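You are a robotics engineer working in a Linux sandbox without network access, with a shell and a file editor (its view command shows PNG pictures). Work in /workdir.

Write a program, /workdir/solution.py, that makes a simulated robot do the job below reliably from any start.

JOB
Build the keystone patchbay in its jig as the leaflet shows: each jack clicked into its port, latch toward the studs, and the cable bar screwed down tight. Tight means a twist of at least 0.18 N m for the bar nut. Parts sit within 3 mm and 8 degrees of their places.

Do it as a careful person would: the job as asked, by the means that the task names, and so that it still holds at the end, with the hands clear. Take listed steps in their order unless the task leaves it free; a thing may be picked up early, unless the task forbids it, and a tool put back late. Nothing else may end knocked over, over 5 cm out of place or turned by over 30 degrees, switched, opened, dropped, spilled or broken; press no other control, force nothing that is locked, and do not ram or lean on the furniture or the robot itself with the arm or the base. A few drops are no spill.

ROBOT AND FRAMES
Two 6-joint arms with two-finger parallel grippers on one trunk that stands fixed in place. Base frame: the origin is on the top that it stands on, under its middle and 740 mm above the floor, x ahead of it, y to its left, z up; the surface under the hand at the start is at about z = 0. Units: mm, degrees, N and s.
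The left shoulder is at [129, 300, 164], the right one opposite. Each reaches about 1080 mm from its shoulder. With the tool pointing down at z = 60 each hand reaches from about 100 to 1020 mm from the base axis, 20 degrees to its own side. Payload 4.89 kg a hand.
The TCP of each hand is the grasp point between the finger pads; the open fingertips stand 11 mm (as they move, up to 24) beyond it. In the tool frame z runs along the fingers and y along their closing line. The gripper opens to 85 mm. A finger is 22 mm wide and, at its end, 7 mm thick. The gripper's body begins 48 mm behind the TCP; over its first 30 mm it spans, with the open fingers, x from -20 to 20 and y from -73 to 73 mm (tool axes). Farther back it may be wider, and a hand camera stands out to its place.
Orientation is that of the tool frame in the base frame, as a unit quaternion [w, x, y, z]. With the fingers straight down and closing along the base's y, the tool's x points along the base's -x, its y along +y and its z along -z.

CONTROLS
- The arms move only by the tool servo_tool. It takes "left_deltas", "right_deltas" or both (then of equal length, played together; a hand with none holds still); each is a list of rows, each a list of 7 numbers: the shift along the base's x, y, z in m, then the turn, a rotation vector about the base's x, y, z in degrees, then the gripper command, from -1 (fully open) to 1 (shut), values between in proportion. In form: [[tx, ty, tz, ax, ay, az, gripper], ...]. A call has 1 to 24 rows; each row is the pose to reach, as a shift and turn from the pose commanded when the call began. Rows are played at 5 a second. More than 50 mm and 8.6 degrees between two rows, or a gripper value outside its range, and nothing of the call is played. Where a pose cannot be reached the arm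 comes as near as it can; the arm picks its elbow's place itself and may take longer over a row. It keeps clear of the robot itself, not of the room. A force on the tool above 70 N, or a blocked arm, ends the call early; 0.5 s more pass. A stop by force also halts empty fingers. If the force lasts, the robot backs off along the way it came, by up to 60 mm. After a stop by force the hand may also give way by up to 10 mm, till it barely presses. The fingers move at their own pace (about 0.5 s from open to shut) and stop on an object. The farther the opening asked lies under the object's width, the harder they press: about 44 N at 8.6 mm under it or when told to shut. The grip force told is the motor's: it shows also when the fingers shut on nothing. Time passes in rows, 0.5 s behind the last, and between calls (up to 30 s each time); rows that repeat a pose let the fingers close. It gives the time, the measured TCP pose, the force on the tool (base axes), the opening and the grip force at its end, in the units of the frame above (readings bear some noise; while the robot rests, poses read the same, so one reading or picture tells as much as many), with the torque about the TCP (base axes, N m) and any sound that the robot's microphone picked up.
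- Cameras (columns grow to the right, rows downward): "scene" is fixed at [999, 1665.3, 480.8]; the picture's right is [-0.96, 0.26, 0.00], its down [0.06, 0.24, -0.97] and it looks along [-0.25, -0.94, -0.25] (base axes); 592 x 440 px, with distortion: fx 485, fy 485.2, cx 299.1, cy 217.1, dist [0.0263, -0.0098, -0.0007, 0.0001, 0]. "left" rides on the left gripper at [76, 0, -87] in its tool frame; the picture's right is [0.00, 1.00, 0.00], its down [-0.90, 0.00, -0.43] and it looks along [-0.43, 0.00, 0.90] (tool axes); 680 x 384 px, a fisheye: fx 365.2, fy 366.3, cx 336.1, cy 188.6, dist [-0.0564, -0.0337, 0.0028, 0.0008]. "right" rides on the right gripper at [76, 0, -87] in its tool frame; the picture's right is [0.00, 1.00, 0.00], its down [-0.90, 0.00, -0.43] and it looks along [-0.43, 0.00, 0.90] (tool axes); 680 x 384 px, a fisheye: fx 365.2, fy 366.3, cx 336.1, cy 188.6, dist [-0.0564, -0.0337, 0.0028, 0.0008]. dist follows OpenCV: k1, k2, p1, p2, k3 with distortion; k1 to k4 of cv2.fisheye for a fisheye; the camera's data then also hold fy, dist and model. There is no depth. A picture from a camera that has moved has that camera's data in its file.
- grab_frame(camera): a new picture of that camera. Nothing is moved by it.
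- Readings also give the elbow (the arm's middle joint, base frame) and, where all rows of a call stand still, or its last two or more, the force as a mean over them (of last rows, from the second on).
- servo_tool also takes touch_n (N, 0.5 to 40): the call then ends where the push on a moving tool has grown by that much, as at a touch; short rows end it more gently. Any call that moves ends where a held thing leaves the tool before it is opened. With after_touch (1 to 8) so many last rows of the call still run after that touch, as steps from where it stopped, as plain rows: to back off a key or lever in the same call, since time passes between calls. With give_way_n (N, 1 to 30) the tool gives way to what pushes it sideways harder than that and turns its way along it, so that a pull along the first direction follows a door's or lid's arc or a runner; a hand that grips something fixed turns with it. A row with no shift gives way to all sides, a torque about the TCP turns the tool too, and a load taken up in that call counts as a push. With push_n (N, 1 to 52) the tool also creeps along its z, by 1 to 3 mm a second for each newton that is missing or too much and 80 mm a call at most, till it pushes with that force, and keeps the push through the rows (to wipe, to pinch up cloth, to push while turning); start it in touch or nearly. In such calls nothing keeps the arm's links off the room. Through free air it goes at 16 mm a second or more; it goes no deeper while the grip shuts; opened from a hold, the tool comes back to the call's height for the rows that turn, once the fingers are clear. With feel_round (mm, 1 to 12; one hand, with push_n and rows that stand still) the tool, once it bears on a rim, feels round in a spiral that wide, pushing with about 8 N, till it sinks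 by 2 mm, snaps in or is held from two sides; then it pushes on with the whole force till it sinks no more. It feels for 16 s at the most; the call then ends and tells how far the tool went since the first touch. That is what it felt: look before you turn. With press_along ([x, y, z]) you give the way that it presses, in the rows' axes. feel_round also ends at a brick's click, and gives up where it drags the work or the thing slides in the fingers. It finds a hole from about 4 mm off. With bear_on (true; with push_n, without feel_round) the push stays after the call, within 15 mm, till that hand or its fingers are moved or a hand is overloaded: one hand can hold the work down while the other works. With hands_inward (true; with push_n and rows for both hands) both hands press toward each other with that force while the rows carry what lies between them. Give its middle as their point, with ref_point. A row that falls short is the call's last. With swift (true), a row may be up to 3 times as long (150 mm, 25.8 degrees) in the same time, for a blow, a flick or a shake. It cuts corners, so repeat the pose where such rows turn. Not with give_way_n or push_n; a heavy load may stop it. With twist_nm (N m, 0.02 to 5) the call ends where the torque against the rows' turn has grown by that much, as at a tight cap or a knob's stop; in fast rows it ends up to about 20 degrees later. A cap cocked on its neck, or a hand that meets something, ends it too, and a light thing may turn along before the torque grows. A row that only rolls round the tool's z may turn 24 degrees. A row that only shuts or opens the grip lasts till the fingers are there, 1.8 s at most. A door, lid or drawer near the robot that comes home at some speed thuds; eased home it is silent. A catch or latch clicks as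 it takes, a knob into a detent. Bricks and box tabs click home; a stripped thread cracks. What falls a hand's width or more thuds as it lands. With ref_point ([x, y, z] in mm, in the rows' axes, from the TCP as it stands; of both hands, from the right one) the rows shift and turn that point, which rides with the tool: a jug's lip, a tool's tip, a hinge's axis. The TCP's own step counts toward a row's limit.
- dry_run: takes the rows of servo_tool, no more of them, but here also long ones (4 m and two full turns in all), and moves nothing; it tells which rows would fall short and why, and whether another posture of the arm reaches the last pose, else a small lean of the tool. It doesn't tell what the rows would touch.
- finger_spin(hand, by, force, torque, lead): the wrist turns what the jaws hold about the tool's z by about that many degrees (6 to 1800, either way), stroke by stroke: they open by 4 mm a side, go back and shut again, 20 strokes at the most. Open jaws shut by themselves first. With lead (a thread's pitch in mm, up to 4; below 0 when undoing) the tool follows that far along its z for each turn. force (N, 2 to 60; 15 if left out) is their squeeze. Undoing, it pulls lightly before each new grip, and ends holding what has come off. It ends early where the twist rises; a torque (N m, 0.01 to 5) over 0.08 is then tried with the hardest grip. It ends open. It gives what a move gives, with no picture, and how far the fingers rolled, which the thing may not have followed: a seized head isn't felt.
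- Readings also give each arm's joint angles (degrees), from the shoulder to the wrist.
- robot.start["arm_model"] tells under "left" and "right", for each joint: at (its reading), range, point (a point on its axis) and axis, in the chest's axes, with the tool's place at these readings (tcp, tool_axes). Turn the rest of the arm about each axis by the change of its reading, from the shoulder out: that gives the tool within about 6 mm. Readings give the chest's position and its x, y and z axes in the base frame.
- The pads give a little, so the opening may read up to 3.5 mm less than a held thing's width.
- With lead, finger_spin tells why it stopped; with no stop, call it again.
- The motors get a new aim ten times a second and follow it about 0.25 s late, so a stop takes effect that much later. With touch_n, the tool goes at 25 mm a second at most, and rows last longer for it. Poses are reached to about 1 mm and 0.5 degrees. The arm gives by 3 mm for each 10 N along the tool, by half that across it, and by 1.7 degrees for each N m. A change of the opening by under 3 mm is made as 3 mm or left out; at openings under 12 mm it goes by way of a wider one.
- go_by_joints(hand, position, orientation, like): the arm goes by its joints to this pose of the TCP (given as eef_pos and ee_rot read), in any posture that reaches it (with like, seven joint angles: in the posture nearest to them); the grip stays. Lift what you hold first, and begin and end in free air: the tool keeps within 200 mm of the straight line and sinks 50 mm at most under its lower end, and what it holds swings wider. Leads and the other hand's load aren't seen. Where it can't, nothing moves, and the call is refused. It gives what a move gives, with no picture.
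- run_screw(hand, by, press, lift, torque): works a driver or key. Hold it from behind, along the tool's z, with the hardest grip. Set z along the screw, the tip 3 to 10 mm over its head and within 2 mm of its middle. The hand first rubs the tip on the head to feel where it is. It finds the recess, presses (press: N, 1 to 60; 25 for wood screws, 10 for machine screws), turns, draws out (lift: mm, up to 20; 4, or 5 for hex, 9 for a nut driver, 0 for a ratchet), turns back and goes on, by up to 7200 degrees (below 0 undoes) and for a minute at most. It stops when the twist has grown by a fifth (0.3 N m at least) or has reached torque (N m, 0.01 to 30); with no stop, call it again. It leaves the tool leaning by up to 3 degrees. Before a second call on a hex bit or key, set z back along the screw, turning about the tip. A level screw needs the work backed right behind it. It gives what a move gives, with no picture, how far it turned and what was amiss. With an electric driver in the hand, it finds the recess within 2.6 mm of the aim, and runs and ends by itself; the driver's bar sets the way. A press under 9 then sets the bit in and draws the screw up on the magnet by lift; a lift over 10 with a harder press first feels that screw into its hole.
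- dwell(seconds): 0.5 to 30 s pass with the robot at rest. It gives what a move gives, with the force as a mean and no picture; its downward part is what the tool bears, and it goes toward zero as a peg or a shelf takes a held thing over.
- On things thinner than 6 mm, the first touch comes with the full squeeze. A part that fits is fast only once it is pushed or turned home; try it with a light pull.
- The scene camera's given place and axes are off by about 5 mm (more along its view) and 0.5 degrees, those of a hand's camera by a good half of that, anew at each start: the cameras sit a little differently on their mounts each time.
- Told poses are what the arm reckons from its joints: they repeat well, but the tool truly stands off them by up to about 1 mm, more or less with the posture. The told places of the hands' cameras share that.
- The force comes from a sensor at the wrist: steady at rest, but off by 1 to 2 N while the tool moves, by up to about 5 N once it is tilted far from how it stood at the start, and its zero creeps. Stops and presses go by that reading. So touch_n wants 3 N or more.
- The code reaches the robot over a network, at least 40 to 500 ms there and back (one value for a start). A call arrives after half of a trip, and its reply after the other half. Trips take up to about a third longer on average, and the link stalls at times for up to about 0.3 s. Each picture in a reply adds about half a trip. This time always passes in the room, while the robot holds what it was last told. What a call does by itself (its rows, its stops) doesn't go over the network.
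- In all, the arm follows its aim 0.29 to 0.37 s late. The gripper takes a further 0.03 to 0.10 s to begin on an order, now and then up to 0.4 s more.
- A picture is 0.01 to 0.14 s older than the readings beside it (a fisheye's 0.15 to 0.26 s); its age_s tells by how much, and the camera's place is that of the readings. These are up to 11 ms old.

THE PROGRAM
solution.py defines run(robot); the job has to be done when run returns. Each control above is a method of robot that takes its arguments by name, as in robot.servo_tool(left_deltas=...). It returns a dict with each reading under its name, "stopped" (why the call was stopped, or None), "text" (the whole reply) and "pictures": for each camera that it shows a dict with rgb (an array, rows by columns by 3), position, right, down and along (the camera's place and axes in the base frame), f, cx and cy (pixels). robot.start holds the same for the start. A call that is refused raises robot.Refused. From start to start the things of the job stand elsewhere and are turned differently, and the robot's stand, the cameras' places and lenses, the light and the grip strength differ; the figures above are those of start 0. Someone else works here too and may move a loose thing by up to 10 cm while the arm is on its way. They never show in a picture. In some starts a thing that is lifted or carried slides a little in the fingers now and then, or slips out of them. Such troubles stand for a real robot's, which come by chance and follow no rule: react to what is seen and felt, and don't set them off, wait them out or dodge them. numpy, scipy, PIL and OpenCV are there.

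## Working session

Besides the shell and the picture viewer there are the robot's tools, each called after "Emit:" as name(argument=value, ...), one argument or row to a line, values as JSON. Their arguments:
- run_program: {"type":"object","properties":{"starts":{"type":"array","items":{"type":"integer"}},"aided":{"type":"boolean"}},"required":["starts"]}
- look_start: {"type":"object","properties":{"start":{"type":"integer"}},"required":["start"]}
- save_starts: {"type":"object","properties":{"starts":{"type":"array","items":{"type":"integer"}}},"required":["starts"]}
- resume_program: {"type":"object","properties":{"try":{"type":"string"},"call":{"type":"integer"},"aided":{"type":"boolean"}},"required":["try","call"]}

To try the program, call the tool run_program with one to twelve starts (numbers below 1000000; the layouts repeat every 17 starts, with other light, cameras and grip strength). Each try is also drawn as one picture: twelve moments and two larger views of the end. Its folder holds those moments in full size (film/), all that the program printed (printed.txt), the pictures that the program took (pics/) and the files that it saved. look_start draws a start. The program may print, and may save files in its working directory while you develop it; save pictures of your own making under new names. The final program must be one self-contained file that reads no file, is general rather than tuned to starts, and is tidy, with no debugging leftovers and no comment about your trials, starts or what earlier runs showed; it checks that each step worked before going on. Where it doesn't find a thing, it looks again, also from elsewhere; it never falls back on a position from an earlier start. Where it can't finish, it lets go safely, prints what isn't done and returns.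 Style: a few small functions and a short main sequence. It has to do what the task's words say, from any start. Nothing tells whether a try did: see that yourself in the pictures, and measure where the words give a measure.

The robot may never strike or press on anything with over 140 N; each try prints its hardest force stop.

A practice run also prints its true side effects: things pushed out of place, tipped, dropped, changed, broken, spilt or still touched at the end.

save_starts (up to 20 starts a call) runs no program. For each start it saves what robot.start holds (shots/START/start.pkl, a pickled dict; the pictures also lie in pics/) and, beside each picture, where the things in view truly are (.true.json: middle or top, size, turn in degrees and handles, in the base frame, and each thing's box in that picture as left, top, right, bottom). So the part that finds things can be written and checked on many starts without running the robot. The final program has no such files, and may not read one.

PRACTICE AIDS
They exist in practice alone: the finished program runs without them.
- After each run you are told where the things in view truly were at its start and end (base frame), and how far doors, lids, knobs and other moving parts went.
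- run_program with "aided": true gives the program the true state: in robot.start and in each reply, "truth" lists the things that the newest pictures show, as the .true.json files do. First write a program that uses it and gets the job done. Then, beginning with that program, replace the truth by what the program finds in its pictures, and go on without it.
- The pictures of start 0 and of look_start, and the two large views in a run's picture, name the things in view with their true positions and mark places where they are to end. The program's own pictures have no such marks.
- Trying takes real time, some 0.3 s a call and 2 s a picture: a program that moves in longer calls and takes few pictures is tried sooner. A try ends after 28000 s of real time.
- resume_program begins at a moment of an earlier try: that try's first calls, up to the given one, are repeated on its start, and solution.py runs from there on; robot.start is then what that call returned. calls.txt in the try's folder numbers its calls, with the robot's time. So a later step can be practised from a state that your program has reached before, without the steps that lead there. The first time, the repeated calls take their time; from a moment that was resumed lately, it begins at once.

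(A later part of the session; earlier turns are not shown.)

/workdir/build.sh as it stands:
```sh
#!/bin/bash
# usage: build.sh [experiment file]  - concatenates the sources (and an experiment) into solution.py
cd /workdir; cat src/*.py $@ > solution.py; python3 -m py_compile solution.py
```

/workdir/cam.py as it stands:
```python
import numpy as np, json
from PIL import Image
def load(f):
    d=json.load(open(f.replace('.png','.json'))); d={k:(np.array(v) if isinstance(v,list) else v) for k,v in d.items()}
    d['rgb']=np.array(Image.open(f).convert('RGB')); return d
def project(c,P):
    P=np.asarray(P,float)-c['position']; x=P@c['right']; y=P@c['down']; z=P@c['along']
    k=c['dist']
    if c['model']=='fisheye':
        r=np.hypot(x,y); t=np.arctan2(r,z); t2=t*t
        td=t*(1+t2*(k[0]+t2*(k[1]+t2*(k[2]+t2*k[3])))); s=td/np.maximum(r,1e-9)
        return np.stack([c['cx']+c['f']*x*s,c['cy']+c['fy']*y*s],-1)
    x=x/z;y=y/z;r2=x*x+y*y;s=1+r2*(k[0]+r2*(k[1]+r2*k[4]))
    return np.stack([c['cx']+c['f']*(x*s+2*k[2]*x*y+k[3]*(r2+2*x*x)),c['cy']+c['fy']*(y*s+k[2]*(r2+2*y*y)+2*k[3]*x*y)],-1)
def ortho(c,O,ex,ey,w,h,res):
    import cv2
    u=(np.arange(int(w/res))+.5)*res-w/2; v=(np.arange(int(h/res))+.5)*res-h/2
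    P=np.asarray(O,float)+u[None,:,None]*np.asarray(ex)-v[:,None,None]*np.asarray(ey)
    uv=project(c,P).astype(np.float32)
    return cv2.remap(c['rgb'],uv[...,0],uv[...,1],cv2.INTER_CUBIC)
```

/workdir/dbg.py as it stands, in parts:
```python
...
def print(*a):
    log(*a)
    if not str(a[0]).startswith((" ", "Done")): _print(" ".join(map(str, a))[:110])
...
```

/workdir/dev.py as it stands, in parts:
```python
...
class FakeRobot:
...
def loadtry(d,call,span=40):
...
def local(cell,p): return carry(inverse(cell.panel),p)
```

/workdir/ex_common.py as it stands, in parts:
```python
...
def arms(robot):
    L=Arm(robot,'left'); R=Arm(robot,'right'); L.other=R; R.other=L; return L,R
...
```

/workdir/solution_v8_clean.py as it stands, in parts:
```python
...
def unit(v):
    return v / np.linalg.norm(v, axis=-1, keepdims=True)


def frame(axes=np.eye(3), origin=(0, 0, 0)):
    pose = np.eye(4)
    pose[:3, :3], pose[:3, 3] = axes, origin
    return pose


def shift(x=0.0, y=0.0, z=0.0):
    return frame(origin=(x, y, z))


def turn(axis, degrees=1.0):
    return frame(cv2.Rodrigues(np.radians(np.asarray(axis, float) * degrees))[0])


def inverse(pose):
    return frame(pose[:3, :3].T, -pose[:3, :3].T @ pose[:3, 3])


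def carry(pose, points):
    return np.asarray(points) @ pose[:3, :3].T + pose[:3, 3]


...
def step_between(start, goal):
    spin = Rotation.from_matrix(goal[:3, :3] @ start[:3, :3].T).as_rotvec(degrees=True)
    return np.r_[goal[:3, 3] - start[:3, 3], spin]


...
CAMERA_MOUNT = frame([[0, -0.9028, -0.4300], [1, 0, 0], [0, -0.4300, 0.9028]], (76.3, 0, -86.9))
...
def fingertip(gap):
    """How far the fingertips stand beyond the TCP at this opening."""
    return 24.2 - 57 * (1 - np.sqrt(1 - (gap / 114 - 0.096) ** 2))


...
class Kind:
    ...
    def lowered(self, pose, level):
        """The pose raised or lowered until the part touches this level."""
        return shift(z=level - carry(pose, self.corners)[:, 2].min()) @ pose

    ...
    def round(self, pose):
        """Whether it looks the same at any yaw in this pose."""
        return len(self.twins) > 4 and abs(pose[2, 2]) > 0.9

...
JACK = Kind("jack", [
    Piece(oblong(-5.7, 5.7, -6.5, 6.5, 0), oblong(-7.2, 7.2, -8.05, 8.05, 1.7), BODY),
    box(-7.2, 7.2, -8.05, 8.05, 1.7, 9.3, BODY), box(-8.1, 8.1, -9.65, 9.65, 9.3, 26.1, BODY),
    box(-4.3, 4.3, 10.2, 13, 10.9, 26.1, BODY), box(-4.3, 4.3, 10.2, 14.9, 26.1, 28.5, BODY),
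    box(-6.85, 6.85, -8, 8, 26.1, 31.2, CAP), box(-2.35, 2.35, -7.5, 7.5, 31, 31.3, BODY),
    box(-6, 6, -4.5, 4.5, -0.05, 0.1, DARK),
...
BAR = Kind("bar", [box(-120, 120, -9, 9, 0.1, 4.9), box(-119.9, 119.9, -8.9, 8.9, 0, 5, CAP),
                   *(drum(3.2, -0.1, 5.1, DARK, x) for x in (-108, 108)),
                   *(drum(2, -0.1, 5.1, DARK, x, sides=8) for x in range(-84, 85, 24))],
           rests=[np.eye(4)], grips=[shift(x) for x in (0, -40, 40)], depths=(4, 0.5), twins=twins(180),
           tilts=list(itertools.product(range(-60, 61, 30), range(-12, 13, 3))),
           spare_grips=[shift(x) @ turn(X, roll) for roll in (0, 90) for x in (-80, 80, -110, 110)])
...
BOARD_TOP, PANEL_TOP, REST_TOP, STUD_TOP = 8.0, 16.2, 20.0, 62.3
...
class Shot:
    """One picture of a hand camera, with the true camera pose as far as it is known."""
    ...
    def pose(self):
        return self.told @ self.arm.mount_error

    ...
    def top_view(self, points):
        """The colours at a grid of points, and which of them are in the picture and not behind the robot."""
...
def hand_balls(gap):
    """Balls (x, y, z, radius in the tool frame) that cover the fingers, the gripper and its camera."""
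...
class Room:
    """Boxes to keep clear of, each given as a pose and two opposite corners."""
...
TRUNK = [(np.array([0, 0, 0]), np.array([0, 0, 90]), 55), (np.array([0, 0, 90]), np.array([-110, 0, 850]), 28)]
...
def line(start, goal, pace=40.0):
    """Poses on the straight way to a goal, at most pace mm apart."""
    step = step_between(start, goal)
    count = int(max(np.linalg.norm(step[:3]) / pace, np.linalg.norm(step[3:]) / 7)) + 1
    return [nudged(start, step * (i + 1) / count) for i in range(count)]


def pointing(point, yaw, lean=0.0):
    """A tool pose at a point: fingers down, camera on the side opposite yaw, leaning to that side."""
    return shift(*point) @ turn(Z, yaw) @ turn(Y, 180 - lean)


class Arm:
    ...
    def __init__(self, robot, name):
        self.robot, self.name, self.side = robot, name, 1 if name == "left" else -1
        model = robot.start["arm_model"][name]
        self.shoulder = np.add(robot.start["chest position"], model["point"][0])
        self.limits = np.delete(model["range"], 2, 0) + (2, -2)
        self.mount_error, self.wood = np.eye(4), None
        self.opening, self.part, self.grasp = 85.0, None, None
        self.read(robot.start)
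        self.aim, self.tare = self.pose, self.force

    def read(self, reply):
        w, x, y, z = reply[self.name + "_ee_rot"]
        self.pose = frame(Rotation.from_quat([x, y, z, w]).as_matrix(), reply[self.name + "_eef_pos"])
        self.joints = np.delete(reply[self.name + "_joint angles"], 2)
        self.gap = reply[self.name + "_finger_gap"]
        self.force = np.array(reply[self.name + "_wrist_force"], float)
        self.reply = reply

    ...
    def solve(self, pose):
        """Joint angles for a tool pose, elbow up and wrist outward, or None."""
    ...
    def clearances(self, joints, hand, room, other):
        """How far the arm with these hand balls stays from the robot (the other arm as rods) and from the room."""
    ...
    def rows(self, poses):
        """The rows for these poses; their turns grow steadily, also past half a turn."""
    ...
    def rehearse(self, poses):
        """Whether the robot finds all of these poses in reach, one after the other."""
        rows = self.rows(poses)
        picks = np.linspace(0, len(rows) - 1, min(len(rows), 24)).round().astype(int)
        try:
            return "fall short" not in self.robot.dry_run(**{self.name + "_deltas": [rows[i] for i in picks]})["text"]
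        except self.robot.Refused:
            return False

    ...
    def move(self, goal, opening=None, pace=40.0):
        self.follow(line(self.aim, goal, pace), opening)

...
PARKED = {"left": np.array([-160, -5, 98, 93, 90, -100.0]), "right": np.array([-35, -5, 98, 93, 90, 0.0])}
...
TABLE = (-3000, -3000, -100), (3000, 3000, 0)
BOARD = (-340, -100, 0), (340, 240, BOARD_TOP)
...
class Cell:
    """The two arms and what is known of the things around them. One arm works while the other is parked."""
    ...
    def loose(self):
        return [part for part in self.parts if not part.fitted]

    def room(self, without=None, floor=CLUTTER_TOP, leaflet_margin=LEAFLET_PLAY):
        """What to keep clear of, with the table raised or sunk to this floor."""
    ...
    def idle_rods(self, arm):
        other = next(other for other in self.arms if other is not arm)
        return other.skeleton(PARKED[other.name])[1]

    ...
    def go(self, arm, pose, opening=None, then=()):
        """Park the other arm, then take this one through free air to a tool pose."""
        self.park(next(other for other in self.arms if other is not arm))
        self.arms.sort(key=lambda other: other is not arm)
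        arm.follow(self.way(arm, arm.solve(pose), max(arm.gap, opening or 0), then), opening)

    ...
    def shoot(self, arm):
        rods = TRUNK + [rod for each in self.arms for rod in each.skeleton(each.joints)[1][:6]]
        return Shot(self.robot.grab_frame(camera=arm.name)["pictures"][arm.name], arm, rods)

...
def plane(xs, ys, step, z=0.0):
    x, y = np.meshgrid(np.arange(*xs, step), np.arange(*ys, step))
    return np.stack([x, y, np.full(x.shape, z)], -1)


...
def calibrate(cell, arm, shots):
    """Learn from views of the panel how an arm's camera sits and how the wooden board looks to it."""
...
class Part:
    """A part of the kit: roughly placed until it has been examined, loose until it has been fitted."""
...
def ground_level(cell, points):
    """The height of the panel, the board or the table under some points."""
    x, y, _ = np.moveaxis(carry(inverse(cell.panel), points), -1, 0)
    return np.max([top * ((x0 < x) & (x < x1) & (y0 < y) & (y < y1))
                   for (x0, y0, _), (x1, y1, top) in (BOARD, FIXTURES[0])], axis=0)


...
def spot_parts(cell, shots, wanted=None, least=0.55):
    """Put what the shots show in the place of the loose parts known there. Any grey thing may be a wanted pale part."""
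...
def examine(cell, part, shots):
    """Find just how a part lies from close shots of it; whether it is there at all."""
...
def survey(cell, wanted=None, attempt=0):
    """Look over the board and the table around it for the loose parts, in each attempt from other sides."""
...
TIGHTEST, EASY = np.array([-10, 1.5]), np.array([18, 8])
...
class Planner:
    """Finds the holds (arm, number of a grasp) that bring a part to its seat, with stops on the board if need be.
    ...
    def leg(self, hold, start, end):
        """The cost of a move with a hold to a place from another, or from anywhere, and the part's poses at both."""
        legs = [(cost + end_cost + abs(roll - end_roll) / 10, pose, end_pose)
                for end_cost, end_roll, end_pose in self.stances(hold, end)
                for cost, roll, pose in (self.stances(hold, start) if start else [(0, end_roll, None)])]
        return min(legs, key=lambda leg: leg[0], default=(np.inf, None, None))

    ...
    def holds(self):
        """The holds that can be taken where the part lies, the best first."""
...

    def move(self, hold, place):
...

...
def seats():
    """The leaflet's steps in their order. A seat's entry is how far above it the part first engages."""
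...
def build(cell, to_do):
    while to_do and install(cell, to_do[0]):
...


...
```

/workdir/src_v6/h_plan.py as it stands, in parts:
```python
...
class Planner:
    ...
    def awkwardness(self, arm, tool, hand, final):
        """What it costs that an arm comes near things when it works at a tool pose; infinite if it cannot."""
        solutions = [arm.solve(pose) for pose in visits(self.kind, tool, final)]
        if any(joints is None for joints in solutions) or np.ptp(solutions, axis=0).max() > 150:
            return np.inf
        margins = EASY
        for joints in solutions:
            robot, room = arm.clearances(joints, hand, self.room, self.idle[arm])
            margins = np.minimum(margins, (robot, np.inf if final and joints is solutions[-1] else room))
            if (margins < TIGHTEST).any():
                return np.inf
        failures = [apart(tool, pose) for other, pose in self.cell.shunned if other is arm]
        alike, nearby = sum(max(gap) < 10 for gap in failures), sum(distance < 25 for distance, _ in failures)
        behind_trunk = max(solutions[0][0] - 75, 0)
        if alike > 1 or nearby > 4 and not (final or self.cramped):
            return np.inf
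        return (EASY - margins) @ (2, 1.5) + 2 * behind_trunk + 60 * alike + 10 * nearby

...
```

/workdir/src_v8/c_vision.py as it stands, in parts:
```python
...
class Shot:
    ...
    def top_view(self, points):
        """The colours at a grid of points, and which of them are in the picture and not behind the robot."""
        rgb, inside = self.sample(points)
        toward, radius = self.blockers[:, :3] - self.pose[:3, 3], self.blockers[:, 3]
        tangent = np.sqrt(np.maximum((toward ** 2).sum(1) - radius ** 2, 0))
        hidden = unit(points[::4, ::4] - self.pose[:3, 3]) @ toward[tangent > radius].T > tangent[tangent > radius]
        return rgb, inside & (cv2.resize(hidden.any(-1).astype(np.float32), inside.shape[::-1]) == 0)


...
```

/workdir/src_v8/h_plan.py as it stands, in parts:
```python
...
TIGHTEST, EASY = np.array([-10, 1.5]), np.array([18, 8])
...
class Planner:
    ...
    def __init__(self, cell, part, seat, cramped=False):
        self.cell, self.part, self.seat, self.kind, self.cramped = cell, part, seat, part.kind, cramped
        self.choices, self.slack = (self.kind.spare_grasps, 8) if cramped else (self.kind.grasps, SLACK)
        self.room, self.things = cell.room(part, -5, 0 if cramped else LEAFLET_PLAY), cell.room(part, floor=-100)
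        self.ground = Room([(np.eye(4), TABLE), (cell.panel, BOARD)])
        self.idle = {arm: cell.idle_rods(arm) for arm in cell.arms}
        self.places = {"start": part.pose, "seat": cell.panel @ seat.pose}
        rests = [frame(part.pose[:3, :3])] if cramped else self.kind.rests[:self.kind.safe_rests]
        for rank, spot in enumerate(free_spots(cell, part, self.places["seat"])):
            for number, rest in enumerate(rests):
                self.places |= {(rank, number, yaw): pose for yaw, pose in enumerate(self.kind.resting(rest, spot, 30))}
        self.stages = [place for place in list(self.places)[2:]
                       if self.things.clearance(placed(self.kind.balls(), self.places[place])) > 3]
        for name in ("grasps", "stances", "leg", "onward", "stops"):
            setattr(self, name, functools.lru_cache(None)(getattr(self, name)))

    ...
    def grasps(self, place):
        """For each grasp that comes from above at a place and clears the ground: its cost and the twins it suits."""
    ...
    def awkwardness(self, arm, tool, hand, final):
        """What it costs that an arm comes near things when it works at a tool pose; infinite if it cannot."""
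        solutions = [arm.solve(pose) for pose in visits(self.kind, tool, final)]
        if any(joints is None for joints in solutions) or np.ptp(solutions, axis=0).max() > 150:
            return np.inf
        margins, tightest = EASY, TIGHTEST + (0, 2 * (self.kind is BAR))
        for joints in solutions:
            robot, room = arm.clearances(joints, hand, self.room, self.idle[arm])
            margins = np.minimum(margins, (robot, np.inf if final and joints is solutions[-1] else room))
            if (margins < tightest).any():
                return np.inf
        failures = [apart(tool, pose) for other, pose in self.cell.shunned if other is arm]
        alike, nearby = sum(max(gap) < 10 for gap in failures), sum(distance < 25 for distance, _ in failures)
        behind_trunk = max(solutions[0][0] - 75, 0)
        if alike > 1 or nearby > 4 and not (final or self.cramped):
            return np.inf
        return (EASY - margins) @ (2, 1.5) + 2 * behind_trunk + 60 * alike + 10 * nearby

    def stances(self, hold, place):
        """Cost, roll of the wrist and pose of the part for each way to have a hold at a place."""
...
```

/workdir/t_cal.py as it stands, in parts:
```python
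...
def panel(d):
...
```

View /workdir/v/lost.png

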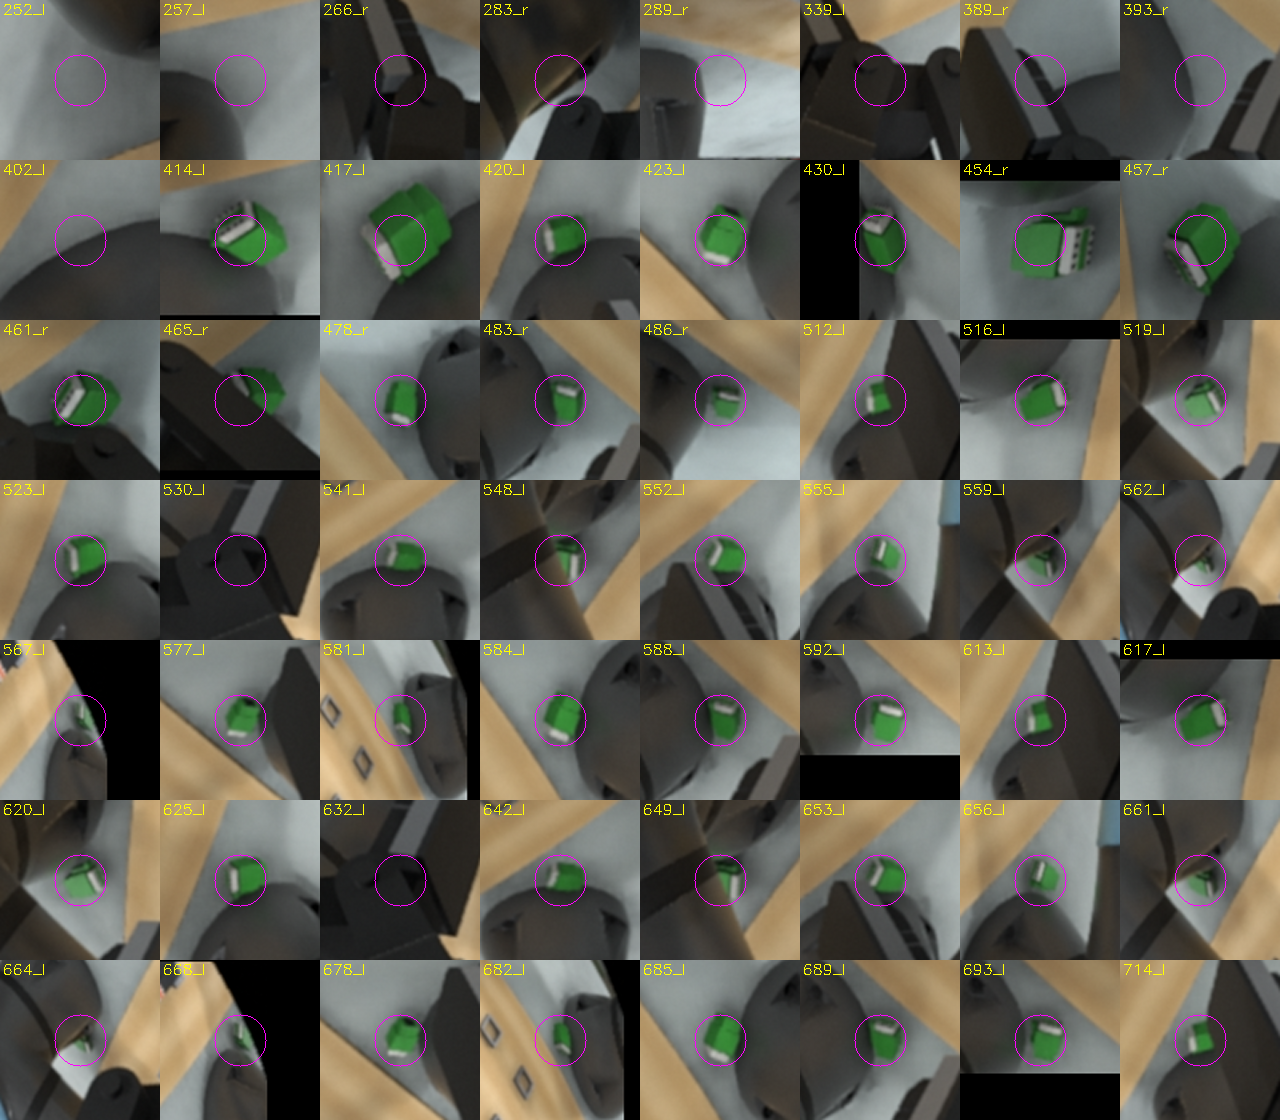

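```bash
cd /workdir; export OMP_NUM_THREADS=1; cat t_col.py t_slips.py t_map.py | cut -c1-260; python3 - <<'E'
from dev import *
c=Cell(FakeRobot())
for a in c.arms: print(a.name,a.shoulder, np.linalg.norm(a.shoulder[:2]-(58,329)))
for n in (389,393,402,414,417):
    f=glob.glob(f'runs/052_start113/pics/{n}_*.json')[0]; j=json.load(open(f)); 
    axes=np.array([j['right'],j['down'],j['along']]).T; T=frame(Rotation.from_matrix(axes).as_matrix(),j['position'])@inverse(CAMERA_MOUNT); print(n,f[-10:],T[:3,3],T[:3,2])
E
sed -n 355,400p runs/052_start113/calls.txt | awk '{printf "%s:%s:%s ", $1,$2,substr($4,1,5)}'; ls runs/052_start113/pics | grep png | sed -n 55,85p | tr '\n' ' '
```

```text
from dev import *
def hidden(eye,points,balls):
    toward=balls[:,:3]-eye; least=np.sqrt(np.maximum((toward**2).sum(1)-balls[:,3]**2,0)); k=least>balls[:,3]
    return (unit(points-eye)@toward[k].T>least[k]).any(-1)
pts=[];W=[]
for r in sorted(glob.glob('runs/01[89]_*')):
    cell,P,T,S=loadrun(r); arms={a.name:a for a in cell.arms}
    for k,s in S.items():
        if k[0] not in 'sc': continue
        balls=np.vstack([placed(hand_balls(85),s.tool)+[0,0,0,3],rod_balls(TRUNK)]+[rod_balls(arms[n].skeleton(j)[1][:6]) for n,j in s.joints])
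        def get(g):
            g=carry(P,g); rgb,ins=s.sample(g); return rgb[ins&~hidden(s.pose[:3,3],g,balls)]
        grid=lambda xs,ys,z:np.stack(np.meshgrid(xs,ys,[z]),-1)[:,:,0]
        wood=np.median(get(grid(np.arange(-330,330,10.),np.arange(-90,230,10.),8)),0)
        tb=np.vstack([get(grid(np.r_[-450:-350:10.,350:390:10.],np.arange(-90,230,10.),0)),get(grid(np.r_[-350:350:10.],np.arange(-150,-110,10.),0))])
        W.append(wood)
        if len(tb)>30: pts.append(('table',np.median(tb,0),wood))
        for t in T:
            c=carry(inverse(P),t['centre']); h={'p':8,'b':7,'s':17}[t['name'][0]]
            q=get(grid(c[0]+np.arange(-5,6.),c[1]+np.arange(-5,6.),c[2]+h))
            if len(q)>100 and np.linalg.norm(s.pose[:3,3]-t['centre'])<480: pts.append((t['name'],np.median(q,0),wood))
W=np.array(W); print(np.percentile(W,[0,10,50,90,100],axis=0))
pickle.dump(pts,open('cols.pkl','wb'))
im=np.full((800,1400,3),40,np.uint8)
for n,c,w in pts:
    l=np.log((c+8)/(w+8)); u,v,b=l[0]-l[1],l[2]-l[1],l.mean()
    col=[int(x) for x in np.clip(c/w*[215,175,118],0,255)]
    for p in ((int(300+u*200),int(450-v*230)),(int(950+v*230),int(250-b*350))):
        if n=='table': cv2.drawMarker(im,p,(0,255,255),0,4)
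        elif n[0]=='s': cv2.drawMarker(im,p,(255,0,255),1,4)
        else: cv2.circle(im,p,2,col,-1)
for a in (-1,-.5,0,.5,1,1.5):
    for p,q in (((int(300+a*200),0),(int(300+a*200),800)),((0,int(450-a*230)),(700,int(450-a*230))),((int(950+a*230),0),(int(950+a*230),800)),((700,int(250-a*350)),(1400,int(250-a*350)))): cv2.line(im,p,q,(120,120,120) if a==0 else (65,65,65))
Image.fromarray(im).save('v/a.png')
import glob,re
for f in sorted(glob.glob('runs/0[345]*/log.txt')):
    L=open(f).read().split('\n'); move=None
    for i,l in enumerate(L):
        if ' MOVE ' in l: move=l
        if 'Trouble' in l and ('left the tool' in l or 'slid' in l):
            nxt=next((m for m in L[i+1:] if 'examine '+move.split()[3]+' True' in m),'')
            print(f[5:16],re.search(r'with the (.{14})',l).group(1),'slid' if 'slid' in l else ('rise ' if 'was stopped' in l else 'carry ')+re.search(r'row \d+',l).group(0),'|',re.search(r'\[.*?(seat|\].*?\])',move).group(0)[:48],'=>',(re.search(r'\[.*?\] \w+
from dev import *
import sys
k=int(sys.argv[1]); rng=np.random.default_rng(k)
if k==0:
    cell,S=loadtry('runs/050_start89',580,7); shots=[S[c] for c in sorted(S) if c<=580][-2:]
    cell.parts=[p for p in cell.parts if p.colour!='white' or p.kind is BAR]; p=Part(JACK,'white',cell.panel@shift(-139,247,15.7)); print(examine(cell,p,shots)); cell.parts.append(p)
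    seat=list(seats())[7]; P=Planner(cell,p,seat,True); m=P.into_the_open(); print(len(P.holds()),m and (m.arm.name,local(cell,m.end[:3,3]),(inverse(cell.panel)@m.start@m.grasp).round(2)),flush=True)
cell,S=loadtry(['runs/050_start89','runs/050_start88'][k],500,0); cell.parts=[p for p in cell.parts if p.fitted or p.kind is BAR]; seat=list(seats())[7]
print([a.shoulder for a in cell.arms],[local(cell,a.shoulder) for a in cell.arms])
out=[]; t0=time.time()
while time.time()-t0<480:
    xy=rng.uniform((-450,-200),(480,262)); g=carry(cell.panel,(*xy,0)); g[2]=ground_level(cell,g)
    pose=JACK.lowered(shift(*g)@turn(Z,rng.uniform(0,360))@JACK.rests[rng.integers(6)],g[2]); p=Part(JACK,'white',pose); p.examined=p.flat=True
    if cell.room(floor=-100,leaflet_margin=0).clearance(placed(JACK.balls(),pose))<-3 or not within_bounds(cell,g): continue
    P=Planner(cell,p,seat); ok=any(P.stances(h,'start') for h in itertools.product(cell.arms,P.grasps('start')))
    if not ok:
        P=Planner(cell,p,seat,True); ok=0.5*any(P.stances(h,'start') for h in itertools.product(cell.arms,P.grasps('start')))
    out.append((*xy,ok))
out=np.array(out); print(len(out),(out[:,2]==.5).sum(),(out[:,2]==0).sum())
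im=np.full((480,950,3),255,np.uint8); f=lambda x,y:(int(x+460),int(270-y))
cv2.rectangle(im,f(-340,-100),f(340,240),(0,0,0)); cv2.rectangle(im,f(-127,-27),f(127,27),(0,0,0))
for c in [a.shoulder for a in cell.arms]+[np.zeros(3)]: cv2.circle(im,f(*local(cell,c)[:2]),77,(0,0,255))
for x,y,o in out: cv2.circle(im,f(x,y),3,{0:(255,0,0),.5:(255,170,0),1:(0,180,0)}[o],-1)
Image.fromarray(im).save(f'v/map{k}.png')
left [ 60. 420. 164.] 91.02197536858887
right [  60. -420.  164.] 749.0026702222095
389 right.json [129.18 199.2   94.74] [-0.  0. -1.]
393 right.json [128.13 199.09  94.16] [-0.   -0.01 -1.  ]
402 _left.json [116.04 189.3   96.03] [ 0.32  0.39 -0.86]
414 _left.json [157.35 243.12  95.59] [-0. -0. -1.]
417 _left.json [139.53 231.88  92.23] [ 0.27  0.15 -0.95]
355:736.1:servo 356:739.1:servo 357:740.8:servo 358:742.5:servo 359:743.5:dry_r 360:746.5:servo 361:748.1:servo 362:749.7:servo 363:750.0:dry_r 364:754.8:servo 365:755.0:grab_ 366:755.5:dry_r 367:759.1:servo 368:759.3:grab_ 369:761.1:dry_r 370:763.3:servo 371:763.5:grab_ 372:764.0:dry_r 373:766.8:servo 374:767.0:grab_ 375:770.2:dry_r 376:773.8:servo 377:774.1:grab_ 378:774.6:dry_r 379:780.0:servo 380:781.6:servo 381:781.9:grab_ 382:786.6:dry_r 383:792.2:servo 384:797.6:servo 385:798.9:servo 386:799.3:dry_r 387:804.7:servo 388:807.7:servo 389:808.0:dry_r 390:808.2:grab_ 391:809.6:servo 392:812.7:servo 393:814.3:servo 394:816.2:servo 395:816.8:dry_r 396:821.0:servo 397:822.2:servo 398:824.8:servo 399:826.4:servo 400:828.2:servo 310_right.png 314_right.png 318_right.png 332_left.png 335_left.png 339_left.png 342_left.png 346_left.png 360_left.png 363_left.png 372_right.png 376_right.png 380_right.png 389_right.png 393_right.png 402_left.png 414_left.png 417_left.png 420_left.png 423_left.png 426_left.png 430_left.png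 440_right.png 454_right.png 457_right.png 461_right.png 465_right.png 469_right.png 478_right.png 483_right.png 486_right.png 
```

```bash
cd /workdir; cat > ex13.py <<'E'


def run(robot):
    cell = Cell(robot)
    print([a.shoulder for a in cell.arms], robot.start["arm_model"]["left"]["point"][:2])
    for arm in cell.arms:
        arm.move(shift(z=370 - arm.pose[2, 3]) @ arm.pose)
    col = cell.arms[0].shoulder * (1, 1, 0)
    for arm in list(cell.arms):
        for bearing in (-90, -45, 0):
            out = carry(turn(Z, bearing), X)
            for lean in (0, 30, 55):
                res = []
                for flip in (0, 180):
                    def tool(r, gap=34):
                        return pointing(col + r * out + 9 * Z, bearing + 180, lean) @ turn(Z, flip) @ shift(z=-fingertip(gap))
                    try:
                        cell.go(arm, shift(z=70) @ tool(175), 34)
                    except Trouble as t:
                        res.append(f"f{flip}:noway"); continue
                    best = None
                    for r in (150, 130, 115, 105, 98, 92, 86, 80, 74):
                        poses = line(arm.aim, tool(175)) + line(tool(175), tool(r), 10)
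                        text = robot.dry_run(**{arm.name + "_deltas": arm.rows(poses)})["text"]
                        if "fall short" in text:
                            break
                        best = r
                    mine = None
                    if best and arm.solve(tool(best)) is not None:
                        mine = round(arm.clearances(arm.solve(tool(best)), hand_balls(34), cell.room(), cell.idle_rods(arm))[0])
                    res.append(f"f{flip}: r {best} mine {mine} " + (text[text.find('fall short'):][:110].replace("\n", " ") if lean == 55 and bearing == -90 else ""))
                print(arm.name, bearing, lean, res)
E
./build.sh ex13.py
```

```text
(no output)
```

Emit:
run_program(
  starts=[113],
  aided=true,
)

```text
start 113: the program ran to its end; ended at 234 s after 199 calls; force stops 7, the hardest at 103 N; side effects: panel kit leaflet is still touched; picture: runs/053_start113/film.png
truly, at the start (base frame, mm): spacer tube middle [605.0, 479.0, 25.0], turned -25.0 degrees; spacer tube middle [453.0, 538.0, 25.0], turned -31.0 degrees; cable bar middle [390.0, 284.0, 23.0], turned -135.0 degrees; panel jack middle [547.0, 617.0, 16.0], turned 59.0 degrees; panel jack middle [424.0, 191.0, 17.0], turned 12.0 degrees; panel jack middle [410.0, 590.0, 17.0], turned 154.0 degrees; panel jack middle [49.0, 86.0, 9.0], turned 159.0 degrees; panel jack middle [307.0, 299.0, 17.0], turned 4.0 degrees; panel jack middle [393.0, 504.0, 17.0], turned -96.0 degrees; panel jack middle [224.0, 388.0, 17.0], turned -64.0 degrees; panel jack middle [125.0, 200.0, 17.0], turned 91.0 degrees; bar nut middle [257.0, 412.0, 16.0], turned -48.0 degrees; bar nut middle [216.0, 177.0, 16.0], turned -59.0 degrees; patchbay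 leaflet middle [537.0, 106.0, 133.0], turned -133.0 degrees; patchbay kit board middle [348.0, 327.0, 10.0], turned -135.0 degrees
truly, at the end (base frame, mm): spacer tube middle [577.0, 515.0, 14.0], turned 32.0 degrees; spacer tube middle [432.0, 566.0, 20.0], turned 49.0 degrees; cable bar middle [377.0, 302.0, 23.0], turned -135.0 degrees; panel jack middle [545.0, 623.0, 15.0], turned 55.0 degrees; panel jack middle [395.0, 611.0, 17.0], turned 149.0 degrees; panel jack middle [49.0, 86.0, 9.0], turned 159.0 degrees; panel jack middle [376.0, 525.0, 17.0], turned -104.0 degrees; panel jack middle [206.0, 411.0, 17.0], turned -65.0 degrees; panel jack middle [107.0, 223.0, 17.0], turned 93.0 degrees; bar nut middle [244.0, 429.0, 16.0], turned -47.0 degrees; patchbay leaflet middle [399.0, 316.0, 96.0], turned -135.0 degrees; patchbay kit board middle [333.0, 345.0, 10.0], turned -135.0 degrees; keystone panel middle [284.0, 395.0, 35.0], turned -135.0 degrees
[array([ 60.1, 420. , 163.9]), array([  60.1, -420. ,  163.9])] [[60.0, 420.0, 0.0], [196.9, 437.7, 0.0]]
left -90 0 ['f0:noway', 'f180:noway']
left -90 30 ['f0: r 98 mine -14 ', 'f180: r 115 mine -22 ']
left -90 55 ["f0: r 86 mine -22 fall short: row 12 (row 12: the arm would meet the robot's body; short by 6.0 mm and 0.0 degrees; no clear pos", "f180: r 86 mine -22 fall short: row 12 (row 12: the arm would meet the robot's body; short by 6.0 mm and 0.0 degrees; no clear pos"]
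left -45 0 ['f0:noway', 'f180:noway']
left -45 30 ['f0: r 105 mine -7 ', 'f180: r 115 mine -22 ']
left -45 55 ['f0: r 86 mine -22 ', 'f180: r 86 mine -22 ']
left 0 0 ['f0:noway', 'f180:noway']
left 0 30 ['f0: r 105 mine -7 ', 'f180: r 115 mine -22 ']
left 0 55 ['f0: r 86 mine -22 ', 'f180: r 86 mine -22 ']
right -90 0 ['f0: r 130 mine -34 ', 'f180: r None mine None ']
right -90 30 ['f0: r None mine None ', 'f180: r None mine None ']
right -90 55 ["f0: r None mine None fall short: row 1, 2, 3, 4, 5 (row 1: the arm would meet the robot's body; short by 34.0 mm and 0.0 degrees; a", 'f180:noway']
right -45 0 ['f0:noway', 'f180: r None mine None ']
right -45 30 ['f0:noway', 'f180:noway']
right -45 55 ['f0:noway', 'f180:noway']
right 0 0 ['f0:noway', 'f180:noway']
right 0 30 ['f0:noway', 'f180:noway']
right 0 55 ['f0:noway', 'f180:noway']
```

```bash
cd /workdir; ./build.sh; export OMP_NUM_THREADS=1; cat > t_clean.py <<'E'
from dev import *
def cleanshots(d,cell,numbers):
    arms={a.name:a for a in cell.arms}; S={}
    for f in sorted(glob.glob(d+'/pics/*.json'),key=lambda f:int(os.path.basename(f).split('_')[0])):
        n,name=os.path.basename(f)[:-5].split('_'); n=int(n)
        if name=='scene' or n==0 or not numbers(n): continue
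        j=json.load(open(f)); j['rgb']=np.array(Image.open(f[:-4]+'png').convert('RGB')); A=arms[name]; A.gap=85.
        tool=Shot(j,A,TRUNK).tool
        for a in cell.arms: a.joints=PARKED[a.name]
        q=A.solve(tool)
        if q is None: print('nosolve',n); continue
        A.joints=q; S[n]=Cell.shoot(type('C',(),dict(arms=cell.arms,robot=type('R',(),dict(grab_frame=staticmethod(lambda camera:{'pictures':{camera:j}})))))(),A)
    for a in cell.arms: a.joints=PARKED[a.name]
    return S
if __name__=='__main__':
    d='runs/052_start113'; cell=Cell(FakeRobot()); S=cleanshots(d,cell,lambda n:n<70); K=sorted(S); print([(k,S[k].arm.name) for k in K])
    cell.panel=shift(298,376)@turn(Z,-135)
    for ks in (K[1:5],K[5:9]):
        A=S[ks[0]].arm; calibrate(cell,A,[S[k] for k in ks]); print(A.name,step_between(np.eye(4),A.mount_error),cell.panel[:2,3],A.wood)
    pickle.dump((cell.panel,{a.name:(a.mount_error,a.wood) for a in cell.arms}),open('cal113.pkl','wb'))
E
python3 t_clean.py; cat > t_113.py <<'E'
from t_clean import *
d='runs/052_start113'; cell=Cell(FakeRobot()); cell.panel,C=pickle.load(open('cal113.pkl','rb'))
for a in cell.arms: a.mount_error,a.wood=C[a.name]
for seat in list(seats())[:5]:
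    p=Part(JACK,seat.colour,cell.panel@seat.pose); p.examined=p.fitted=p.flat=True; cell.parts.append(p)
S=cleanshots(d,cell,lambda n:400<n<600); P=np.array([58,329,9.]); print('local',local(cell,P))
g=plane((-20,21),(-20,21),1.5)+P
for k,s in S.items():
    seen=s.top_view(g)[1]; print(k,s.arm.name[0],(s.pose[:3,3]-P).round(),'seen',seen[7:-7,7:-7].mean().round(2),end=' | ')
E
python3 t_113.py
```

```text
[(8, 'left'), (14, 'left'), (18, 'left'), (21, 'left'), (25, 'left'), (36, 'right'), (41, 'right'), (45, 'right'), (48, 'right'), (54, 'right'), (59, 'right'), (62, 'right'), (68, 'right')]
left [-2.89  1.09  2.28 -0.21  0.11 -0.26] [298.18 375.77] [170.12 145.09 106.37]
right [-5.24 -1.27  0.42 -0.07  0.45 -1.11] [298.24 376.17] [176.08 153.75 113.28]
local [ 201.07 -139.69    8.99]
402 l [  -9. -223.  124.] seen 0.0 | 414 l [ 139. -148.  172.] seen 0.23 | 417 l [  -1. -148.  142.] seen 0.0 | 420 l [  22. -229.  356.] seen 0.21 | 423 l [-159.  -91.  290.] seen 0.79 | 426 l [ -12. -172.  163.] seen 0.0 | 430 l [ 109. -243.  133.] seen 0.0 | 440 r [ -81. -126.   84.] seen 0.0 | 454 r [127. -11. 173.] seen 1.0 | 457 r [  68. -130.  173.] seen 0.17 | 461 r [ 141. -165.  184.] seen 0.0 | 465 r [ 139. -165.  124.] seen 0.0 | 469 r [197.  -2. 184.] seen 0.0 | 478 r [  57. -231.  386.] seen 0.28 | 483 r [ 226. -221.  349.] seen 0.44 | 486 r [371. -70. 349.] seen 1.0 | 490 r [ 43. -80. 349.] seen 0.04 | 493 r [222.  -4. 349.] seen 0.0 | 497 r [362.  90. 386.] seen 0.0 | 504 l [668. 237. 348.] seen 0.0 | 509 l [345. 232. 348.] seen 0.0 | 512 l [ -17. -367.  348.] seen 0.0 | 516 l [140. -85. 349.] seen 0.89 | 519 l [286.  67. 348.] seen 1.0 | 523 l [ 130. -216.  348.] seen 0.36 | 526 l [282. -58. 349.] seen 0.0 | 530 l [439. 225. 348.] seen 0.0 | 533 l [585. 376. 349.] seen 0.0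 | 538 l [428.  92. 348.] seen 0.0 | 541 l [  64. -388.  348.] seen 0.0 | 545 l [ 59. -65. 348.] seen 0.0 | 548 l [205.  87. 348.] seen 0.39 | 552 l [ 211. -237.  348.] seen 0.36 | 555 l [364. -78. 349.] seen 1.0 | 559 l [358. 245. 349.] seen 0.17 | 562 l [504. 395. 348.] seen 0.0 | 567 l [509.  72. 349.] seen 0.0 | 570 l [595. 100. 348.] seen 0.0 | 573 l [110. 361. 348.] seen 0.0 | 577 l [-306. -140.  349.] seen 0.79 | 581 l [ 164. -510.  384.] seen 0.0 | 584 l [ -99. -229.  349.] seen 0.21 | 588 l [ 223. -223.  349.] seen 0.44 | 592 l [210. -73. 384.] seen 1.0 | 596 l [ 46. -78. 349.] seen 0.0 | 599 l [199.  81. 348.] seen 0.0 | 
```

```bash
cd /workdir; export OMP_NUM_THREADS=1; python3 - <<'E'
p='src/c_vision.py'; s=open(p).read()
old=s[s.index("        toward, radius = self.blockers[:, :3]"):s.index("        return rgb, inside & (cv2.resize(hidden")]
new='''        balls, sights = self.blockers - (*self.pose[:3, 3], 0), points[::4, ::4] - self.pose[:3, 3]
        balls = balls[np.linalg.norm(balls[:, :3], axis=1) > 1.41 * balls[:, 3]]
        ahead = unit(sights) @ balls[:, :3].T
        nearest = np.clip(ahead, 0, np.linalg.norm(sights, axis=-1, keepdims=True))
        hidden = (balls[:, :3] ** 2).sum(1) + nearest * (nearest - 2 * ahead) < balls[:, 3] ** 2
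'''
open(p,'w').write(s.replace(old,new))
E
cat >> t_113.py <<'E'
print()
seat=list(seats())[5]
for ks in ((420,423),(478,483,486,490,493,497,504,509)):
    c0=list(cell.parts); spot_parts(cell,[S[k] for k in ks],'green'); print(ks,[(p.colour,p.pose[:2,3].round(),round(float(p.score),2)) for p in cell.loose()]); cell.parts=c0
for ks in ((414,417),(454,457)):
    p=Part(JACK,'green',shift(60,325,15.7)); print(ks,examine(cell,p,[S[k] for k in ks]),p.pose[:3,3],p.flat,p.pose[:3,2])
cell.parts.append(p)
import dev
for tight in (-10,-16,-21):
    dev.TIGHTEST[0]=tight
    for cramped in (False,True):
        t=time.time(); Pn=Planner(cell,p,seat,cramped); H=Pn.holds(); print(tight,cramped,len(H),[(h[0].name,round(Pn.leg(h,None,'start')[0])) for h in H[:4]],round(time.time()-t))
E
python3 t_113.py
```

```text
local [ 201.07 -139.69    8.99]
402 l [  -9. -223.  124.] seen 1.0 | 414 l [ 139. -148.  172.] seen 1.0 | 417 l [  -1. -148.  142.] seen 1.0 | 420 l [  22. -229.  356.] seen 1.0 | 423 l [-159.  -91.  290.] seen 1.0 | 426 l [ -12. -172.  163.] seen 0.0 | 430 l [ 109. -243.  133.] seen 0.34 | 440 r [ -81. -126.   84.] seen 0.0 | 454 r [127. -11. 173.] seen 1.0 | 457 r [  68. -130.  173.] seen 1.0 | 461 r [ 141. -165.  184.] seen 0.0 | 465 r [ 139. -165.  124.] seen 0.0 | 469 r [197.  -2. 184.] seen 0.0 | 478 r [  57. -231.  386.] seen 1.0 | 483 r [ 226. -221.  349.] seen 1.0 | 486 r [371. -70. 349.] seen 1.0 | 490 r [ 43. -80. 349.] seen 0.07 | 493 r [222.  -4. 349.] seen 0.0 | 497 r [362.  90. 386.] seen 0.0 | 504 l [668. 237. 348.] seen 0.0 | 509 l [345. 232. 348.] seen 0.0 | 512 l [ -17. -367.  348.] seen 0.05 | 516 l [140. -85. 349.] seen 1.0 | 519 l [286.  67. 348.] seen 1.0 | 523 l [ 130. -216.  348.] seen 1.0 | 526 l [282. -58. 349.] seen 0.0 | 530 l [439. 225. 348.]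 seen 0.0 | 533 l [585. 376. 349.] seen 0.0 | 538 l [428.  92. 348.] seen 0.0 | 541 l [  64. -388.  348.] seen 1.0 | 545 l [ 59. -65. 348.] seen 0.0 | 548 l [205.  87. 348.] seen 0.39 | 552 l [ 211. -237.  348.] seen 0.66 | 555 l [364. -78. 349.] seen 1.0 | 559 l [358. 245. 349.] seen 0.17 | 562 l [504. 395. 348.] seen 0.0 | 567 l [509.  72. 349.] seen 0.0 | 570 l [595. 100. 348.] seen 0.0 | 573 l [110. 361. 348.] seen 0.0 | 577 l [-306. -140.  349.] seen 1.0 | 581 l [ 164. -510.  384.] seen 1.0 | 584 l [ -99. -229.  349.] seen 1.0 | 588 l [ 223. -223.  349.] seen 1.0 | 592 l [210. -73. 384.] seen 1.0 | 596 l [ 46. -78. 349.] seen 0.0 | 599 l [199.  81. 348.] seen 0.0 | 
(420, 423) [('green', array([ 54., 325.]), 0.95), ('yellow', array([215., 177.]), 0.93), ('green', array([49., 83.]), 0.91), ('white', array([305., 299.]), 0.87), ('white', array([318., 209.]), 0.8), ('yellow', array([255., 410.]), 0.77), ('white', array([383., 274.]), 0.67), ('red', array([383., 498.]), 0.56)]
(478, 483, 486, 490, 493, 497, 504, 509) [('white', array([306., 297.]), 0.98), ('red', array([390., 502.]), 0.97), ('yellow', array([257., 409.]), 0.97), ('yellow', array([217., 177.]), 0.97), ('white', array([393., 284.]), 0.96), ('white', array([461., 352.]), 0.95), ('white', array([324., 216.]), 0.93), ('green', array([ 52., 325.]), 0.91), ('steel', array([604., 479.]), 0.85), ('steel', array([453., 537.]), 0.78)]
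(414, 417) True [ 57.68 328.07   8.1 ] True [ 0.97 -0.24 -0.  ]
(454, 457) True [ 57.59 325.81   8.1 ] True [ 0.98 -0.22 -0.  ]
-10 False 0 [] 0
-10 True 0 [] 0
-16 False 2 [('left', 83), ('left', 83)] 0
-16 True 7 [('left', 80), ('left', 80), ('left', 82), ('left', 87)] 0
-21 False 6 [('left', 83), ('left', 83), ('left', 84), ('left', 86)] 0
-21 True 23 [('left', 80), ('left', 80), ('left', 82), ('left', 83)] 0
```

```bash
cd /workdir; export OMP_NUM_THREADS=1; python3 - <<'E'
p='src/h_plan.py'; s=open(p).read()
s=s.replace('''        self.ground = Room([(np.eye(4), TABLE), (cell.panel, BOARD)])
''','''        by_column = min(np.linalg.norm((part.pose[:3, 3] - arm.shoulder)[:2]) for arm in cell.arms) < 130
        self.tightest = TIGHTEST + (-11 * (cramped and by_column), 2 * (self.kind is BAR))
        self.ground = Room([(np.eye(4), TABLE), (cell.panel, BOARD)])
''')
s=s.replace("        margins, tightest = EASY, TIGHTEST + (0, 2 * (self.kind is BAR))\n","        margins = EASY\n").replace("(margins < tightest)","(margins < self.tightest)")
open(p,'w').write(s)
E
cat > t_ring.py <<'E'
from dev import *
import sys
k=int(sys.argv[1]); rng=np.random.default_rng(k)
cell,S=loadtry(['runs/051_start96','runs/051_start95'][k],350,0); cell.parts=[p for p in cell.parts if p.fitted or p.kind is BAR]; seat=list(seats())[7]
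col=[a for a in cell.arms if a.name=='left'][0].shoulder*(1,1,0); out=[]; t0=time.time()
while time.time()-t0<200:
    r,b=rng.uniform(84,130),rng.uniform(-160,70); g=col+carry(turn(Z,b),r*X); g[2]=ground_level(cell,g); rest=rng.choice(6,p=[.1,.3,.3,.15,.1,.05])
    pose=JACK.lowered(shift(*g)@turn(Z,rng.uniform(0,360))@JACK.rests[rest],g[2]); p=Part(JACK,'white',pose); p.examined=p.flat=True
    if np.linalg.norm(carry(pose,JACK.corners)[:,:2]-col[:2],axis=1).min()<75 or g[2]==0 and (ground_level(cell,carry(pose,JACK.corners))>0).any(): continue
    P=Planner(cell,p,seat); ok=any(P.stances(h,'start') for h in itertools.product(cell.arms,P.grasps('start')))
    if not ok:
        P=Planner(cell,p,seat,True); ok=0.5*any(P.stances(h,'start') for h in itertools.product(cell.arms,P.grasps('start')))
    out.append((r,b,ok))
o=np.array(out)
for r0 in range(84,130,6):
    m=(o[:,0]>=r0)&(o[:,0]<r0+6); print(r0,m.sum(),'plain',(o[m,2]==1).mean().round(2),'cramped',(o[m,2]==.5).mean().round(2),'none',(o[m,2]==0).mean().round(2))
for b0 in range(-160,70,40):
    m=(o[:,1]>=b0)&(o[:,1]<b0+40); print('bearing',b0,m.sum(),'none',(o[m,2]==0).mean().round(2))
E
(python3 t_ring.py 0 > tb0.txt 2>&1 & python3 t_ring.py 1 > tb1.txt 2>&1; wait); cat tb0.txt tb1.txt
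```

```text
84 53 plain 0.0 cramped 0.62 none 0.38
90 110 plain 0.0 cramped 0.85 none 0.15
96 116 plain 0.09 cramped 0.86 none 0.04
102 147 plain 0.43 cramped 0.56 none 0.01
108 170 plain 0.81 cramped 0.19 none 0.0
114 164 plain 0.91 cramped 0.09 none 0.0
120 169 plain 0.96 cramped 0.04 none 0.0
126 95 plain 0.99 cramped 0.01 none 0.0
bearing -160 203 none 0.01
bearing -120 191 none 0.03
bearing -80 139 none 0.09
bearing -40 126 none 0.12
bearing 0 201 none 0.02
bearing 40 164 none 0.02
84 28 plain 0.0 cramped 0.5 none 0.5
90 102 plain 0.0 cramped 0.81 none 0.19
96 120 plain 0.16 cramped 0.82 none 0.02
102 136 plain 0.44 cramped 0.56 none 0.0
108 132 plain 0.75 cramped 0.25 none 0.0
114 117 plain 0.93 cramped 0.07 none 0.0
120 137 plain 0.97 cramped 0.03 none 0.0
126 85 plain 0.95 cramped 0.05 none 0.0
bearing -160 190 none 0.01
bearing -120 164 none 0.02
bearing -80 103 none 0.07
bearing -40 93 none 0.17
bearing 0 164 none 0.04
bearing 40 143 none 0.01
```

```bash
cd /workdir; export OMP_NUM_THREADS=1; python3 - <<'E'
import pickle,base64,glob,os
d='runs/052_start113'
grabs=[int(l.split()[0]) for l in open(d+'/calls.txt') if 'grab' in l]
pics=sorted(int(os.path.basename(f).split('_')[0]) for f in glob.glob(d+'/pics/*.png') if '/000_' not in f)
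print(len(grabs),len(pics)); m=dict(zip(pics[::-1],grabs[::-1])); print({k:m[k] for k in (402,414,454,469,478)})
st=pickle.load(open('shots/0/start.pkl','rb'))
open('res.py','w').write('''
RESUME=%r
def resume(robot):
    import base64
    (panel, C), model = pickle.loads(base64.b64decode(RESUME)); robot.start = dict(model, **robot.start); cell = Cell(robot); STATE["calls"] = %d
    cell.panel = panel; cell.arms.reverse()
    for a in cell.arms: a.mount_error, a.wood = C[a.name]
    to_do = list(seats())
    for seat in to_do[:5]:
        p = Part(JACK, seat.colour, panel @ seat.pose); p.examined = p.fitted = p.flat = True; cell.parts.append(p)
    cell.parts.append(Part(BAR, "white", cell.panel @ shift(0, 130, REST_TOP + BAR.half[2])))
    survey(cell)
    build(cell, to_do[5:])
''' % (base64.b64encode(pickle.dumps((pickle.load(open('cal113.pkl','rb')),{'arm_model':st['arm_model']}))), m[478]))
E
./build.sh dbg.py res.py; cat t_spot.py | cut -c1-240
```

```text
163 163
{402: 354, 414: 365, 454: 403, 469: 418, 478: 427}
from dev import *
import sys
LAB=pickle.load(open('lab.pkl','rb'))
for r in RUNS[int(sys.argv[1])::2]:
    cell,P,T,S=loadcal(r); cell.parts=[Part(BAR,'white',cell.panel@shift(0,130,22.5))]
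    spot_parts(cell,[S[k] for k in S if k[0]=='s']); miss=[]; used=set()
    for t,(col,_) in zip(T,(LAB[r][i] for i in range(len(T)))):
        c=[p for p in cell.parts if p.colour==col and np.linalg.norm(p.pose[:2,3]-t['centre'][:2])<15]
        used|=set(c)
        if not c: miss.append((col,local(cell,t['centre']).round()))
    print(r[-2:],'miss',miss,'extra',[(p.colour,*local(cell,p.pose[:3,3])[:2].round().astype(int).tolist(),round(float(p.score),2)) for p in cell.parts[1:] if p not in used],'least',round(float(min(p.score for p in used)),2),flush=True)
```

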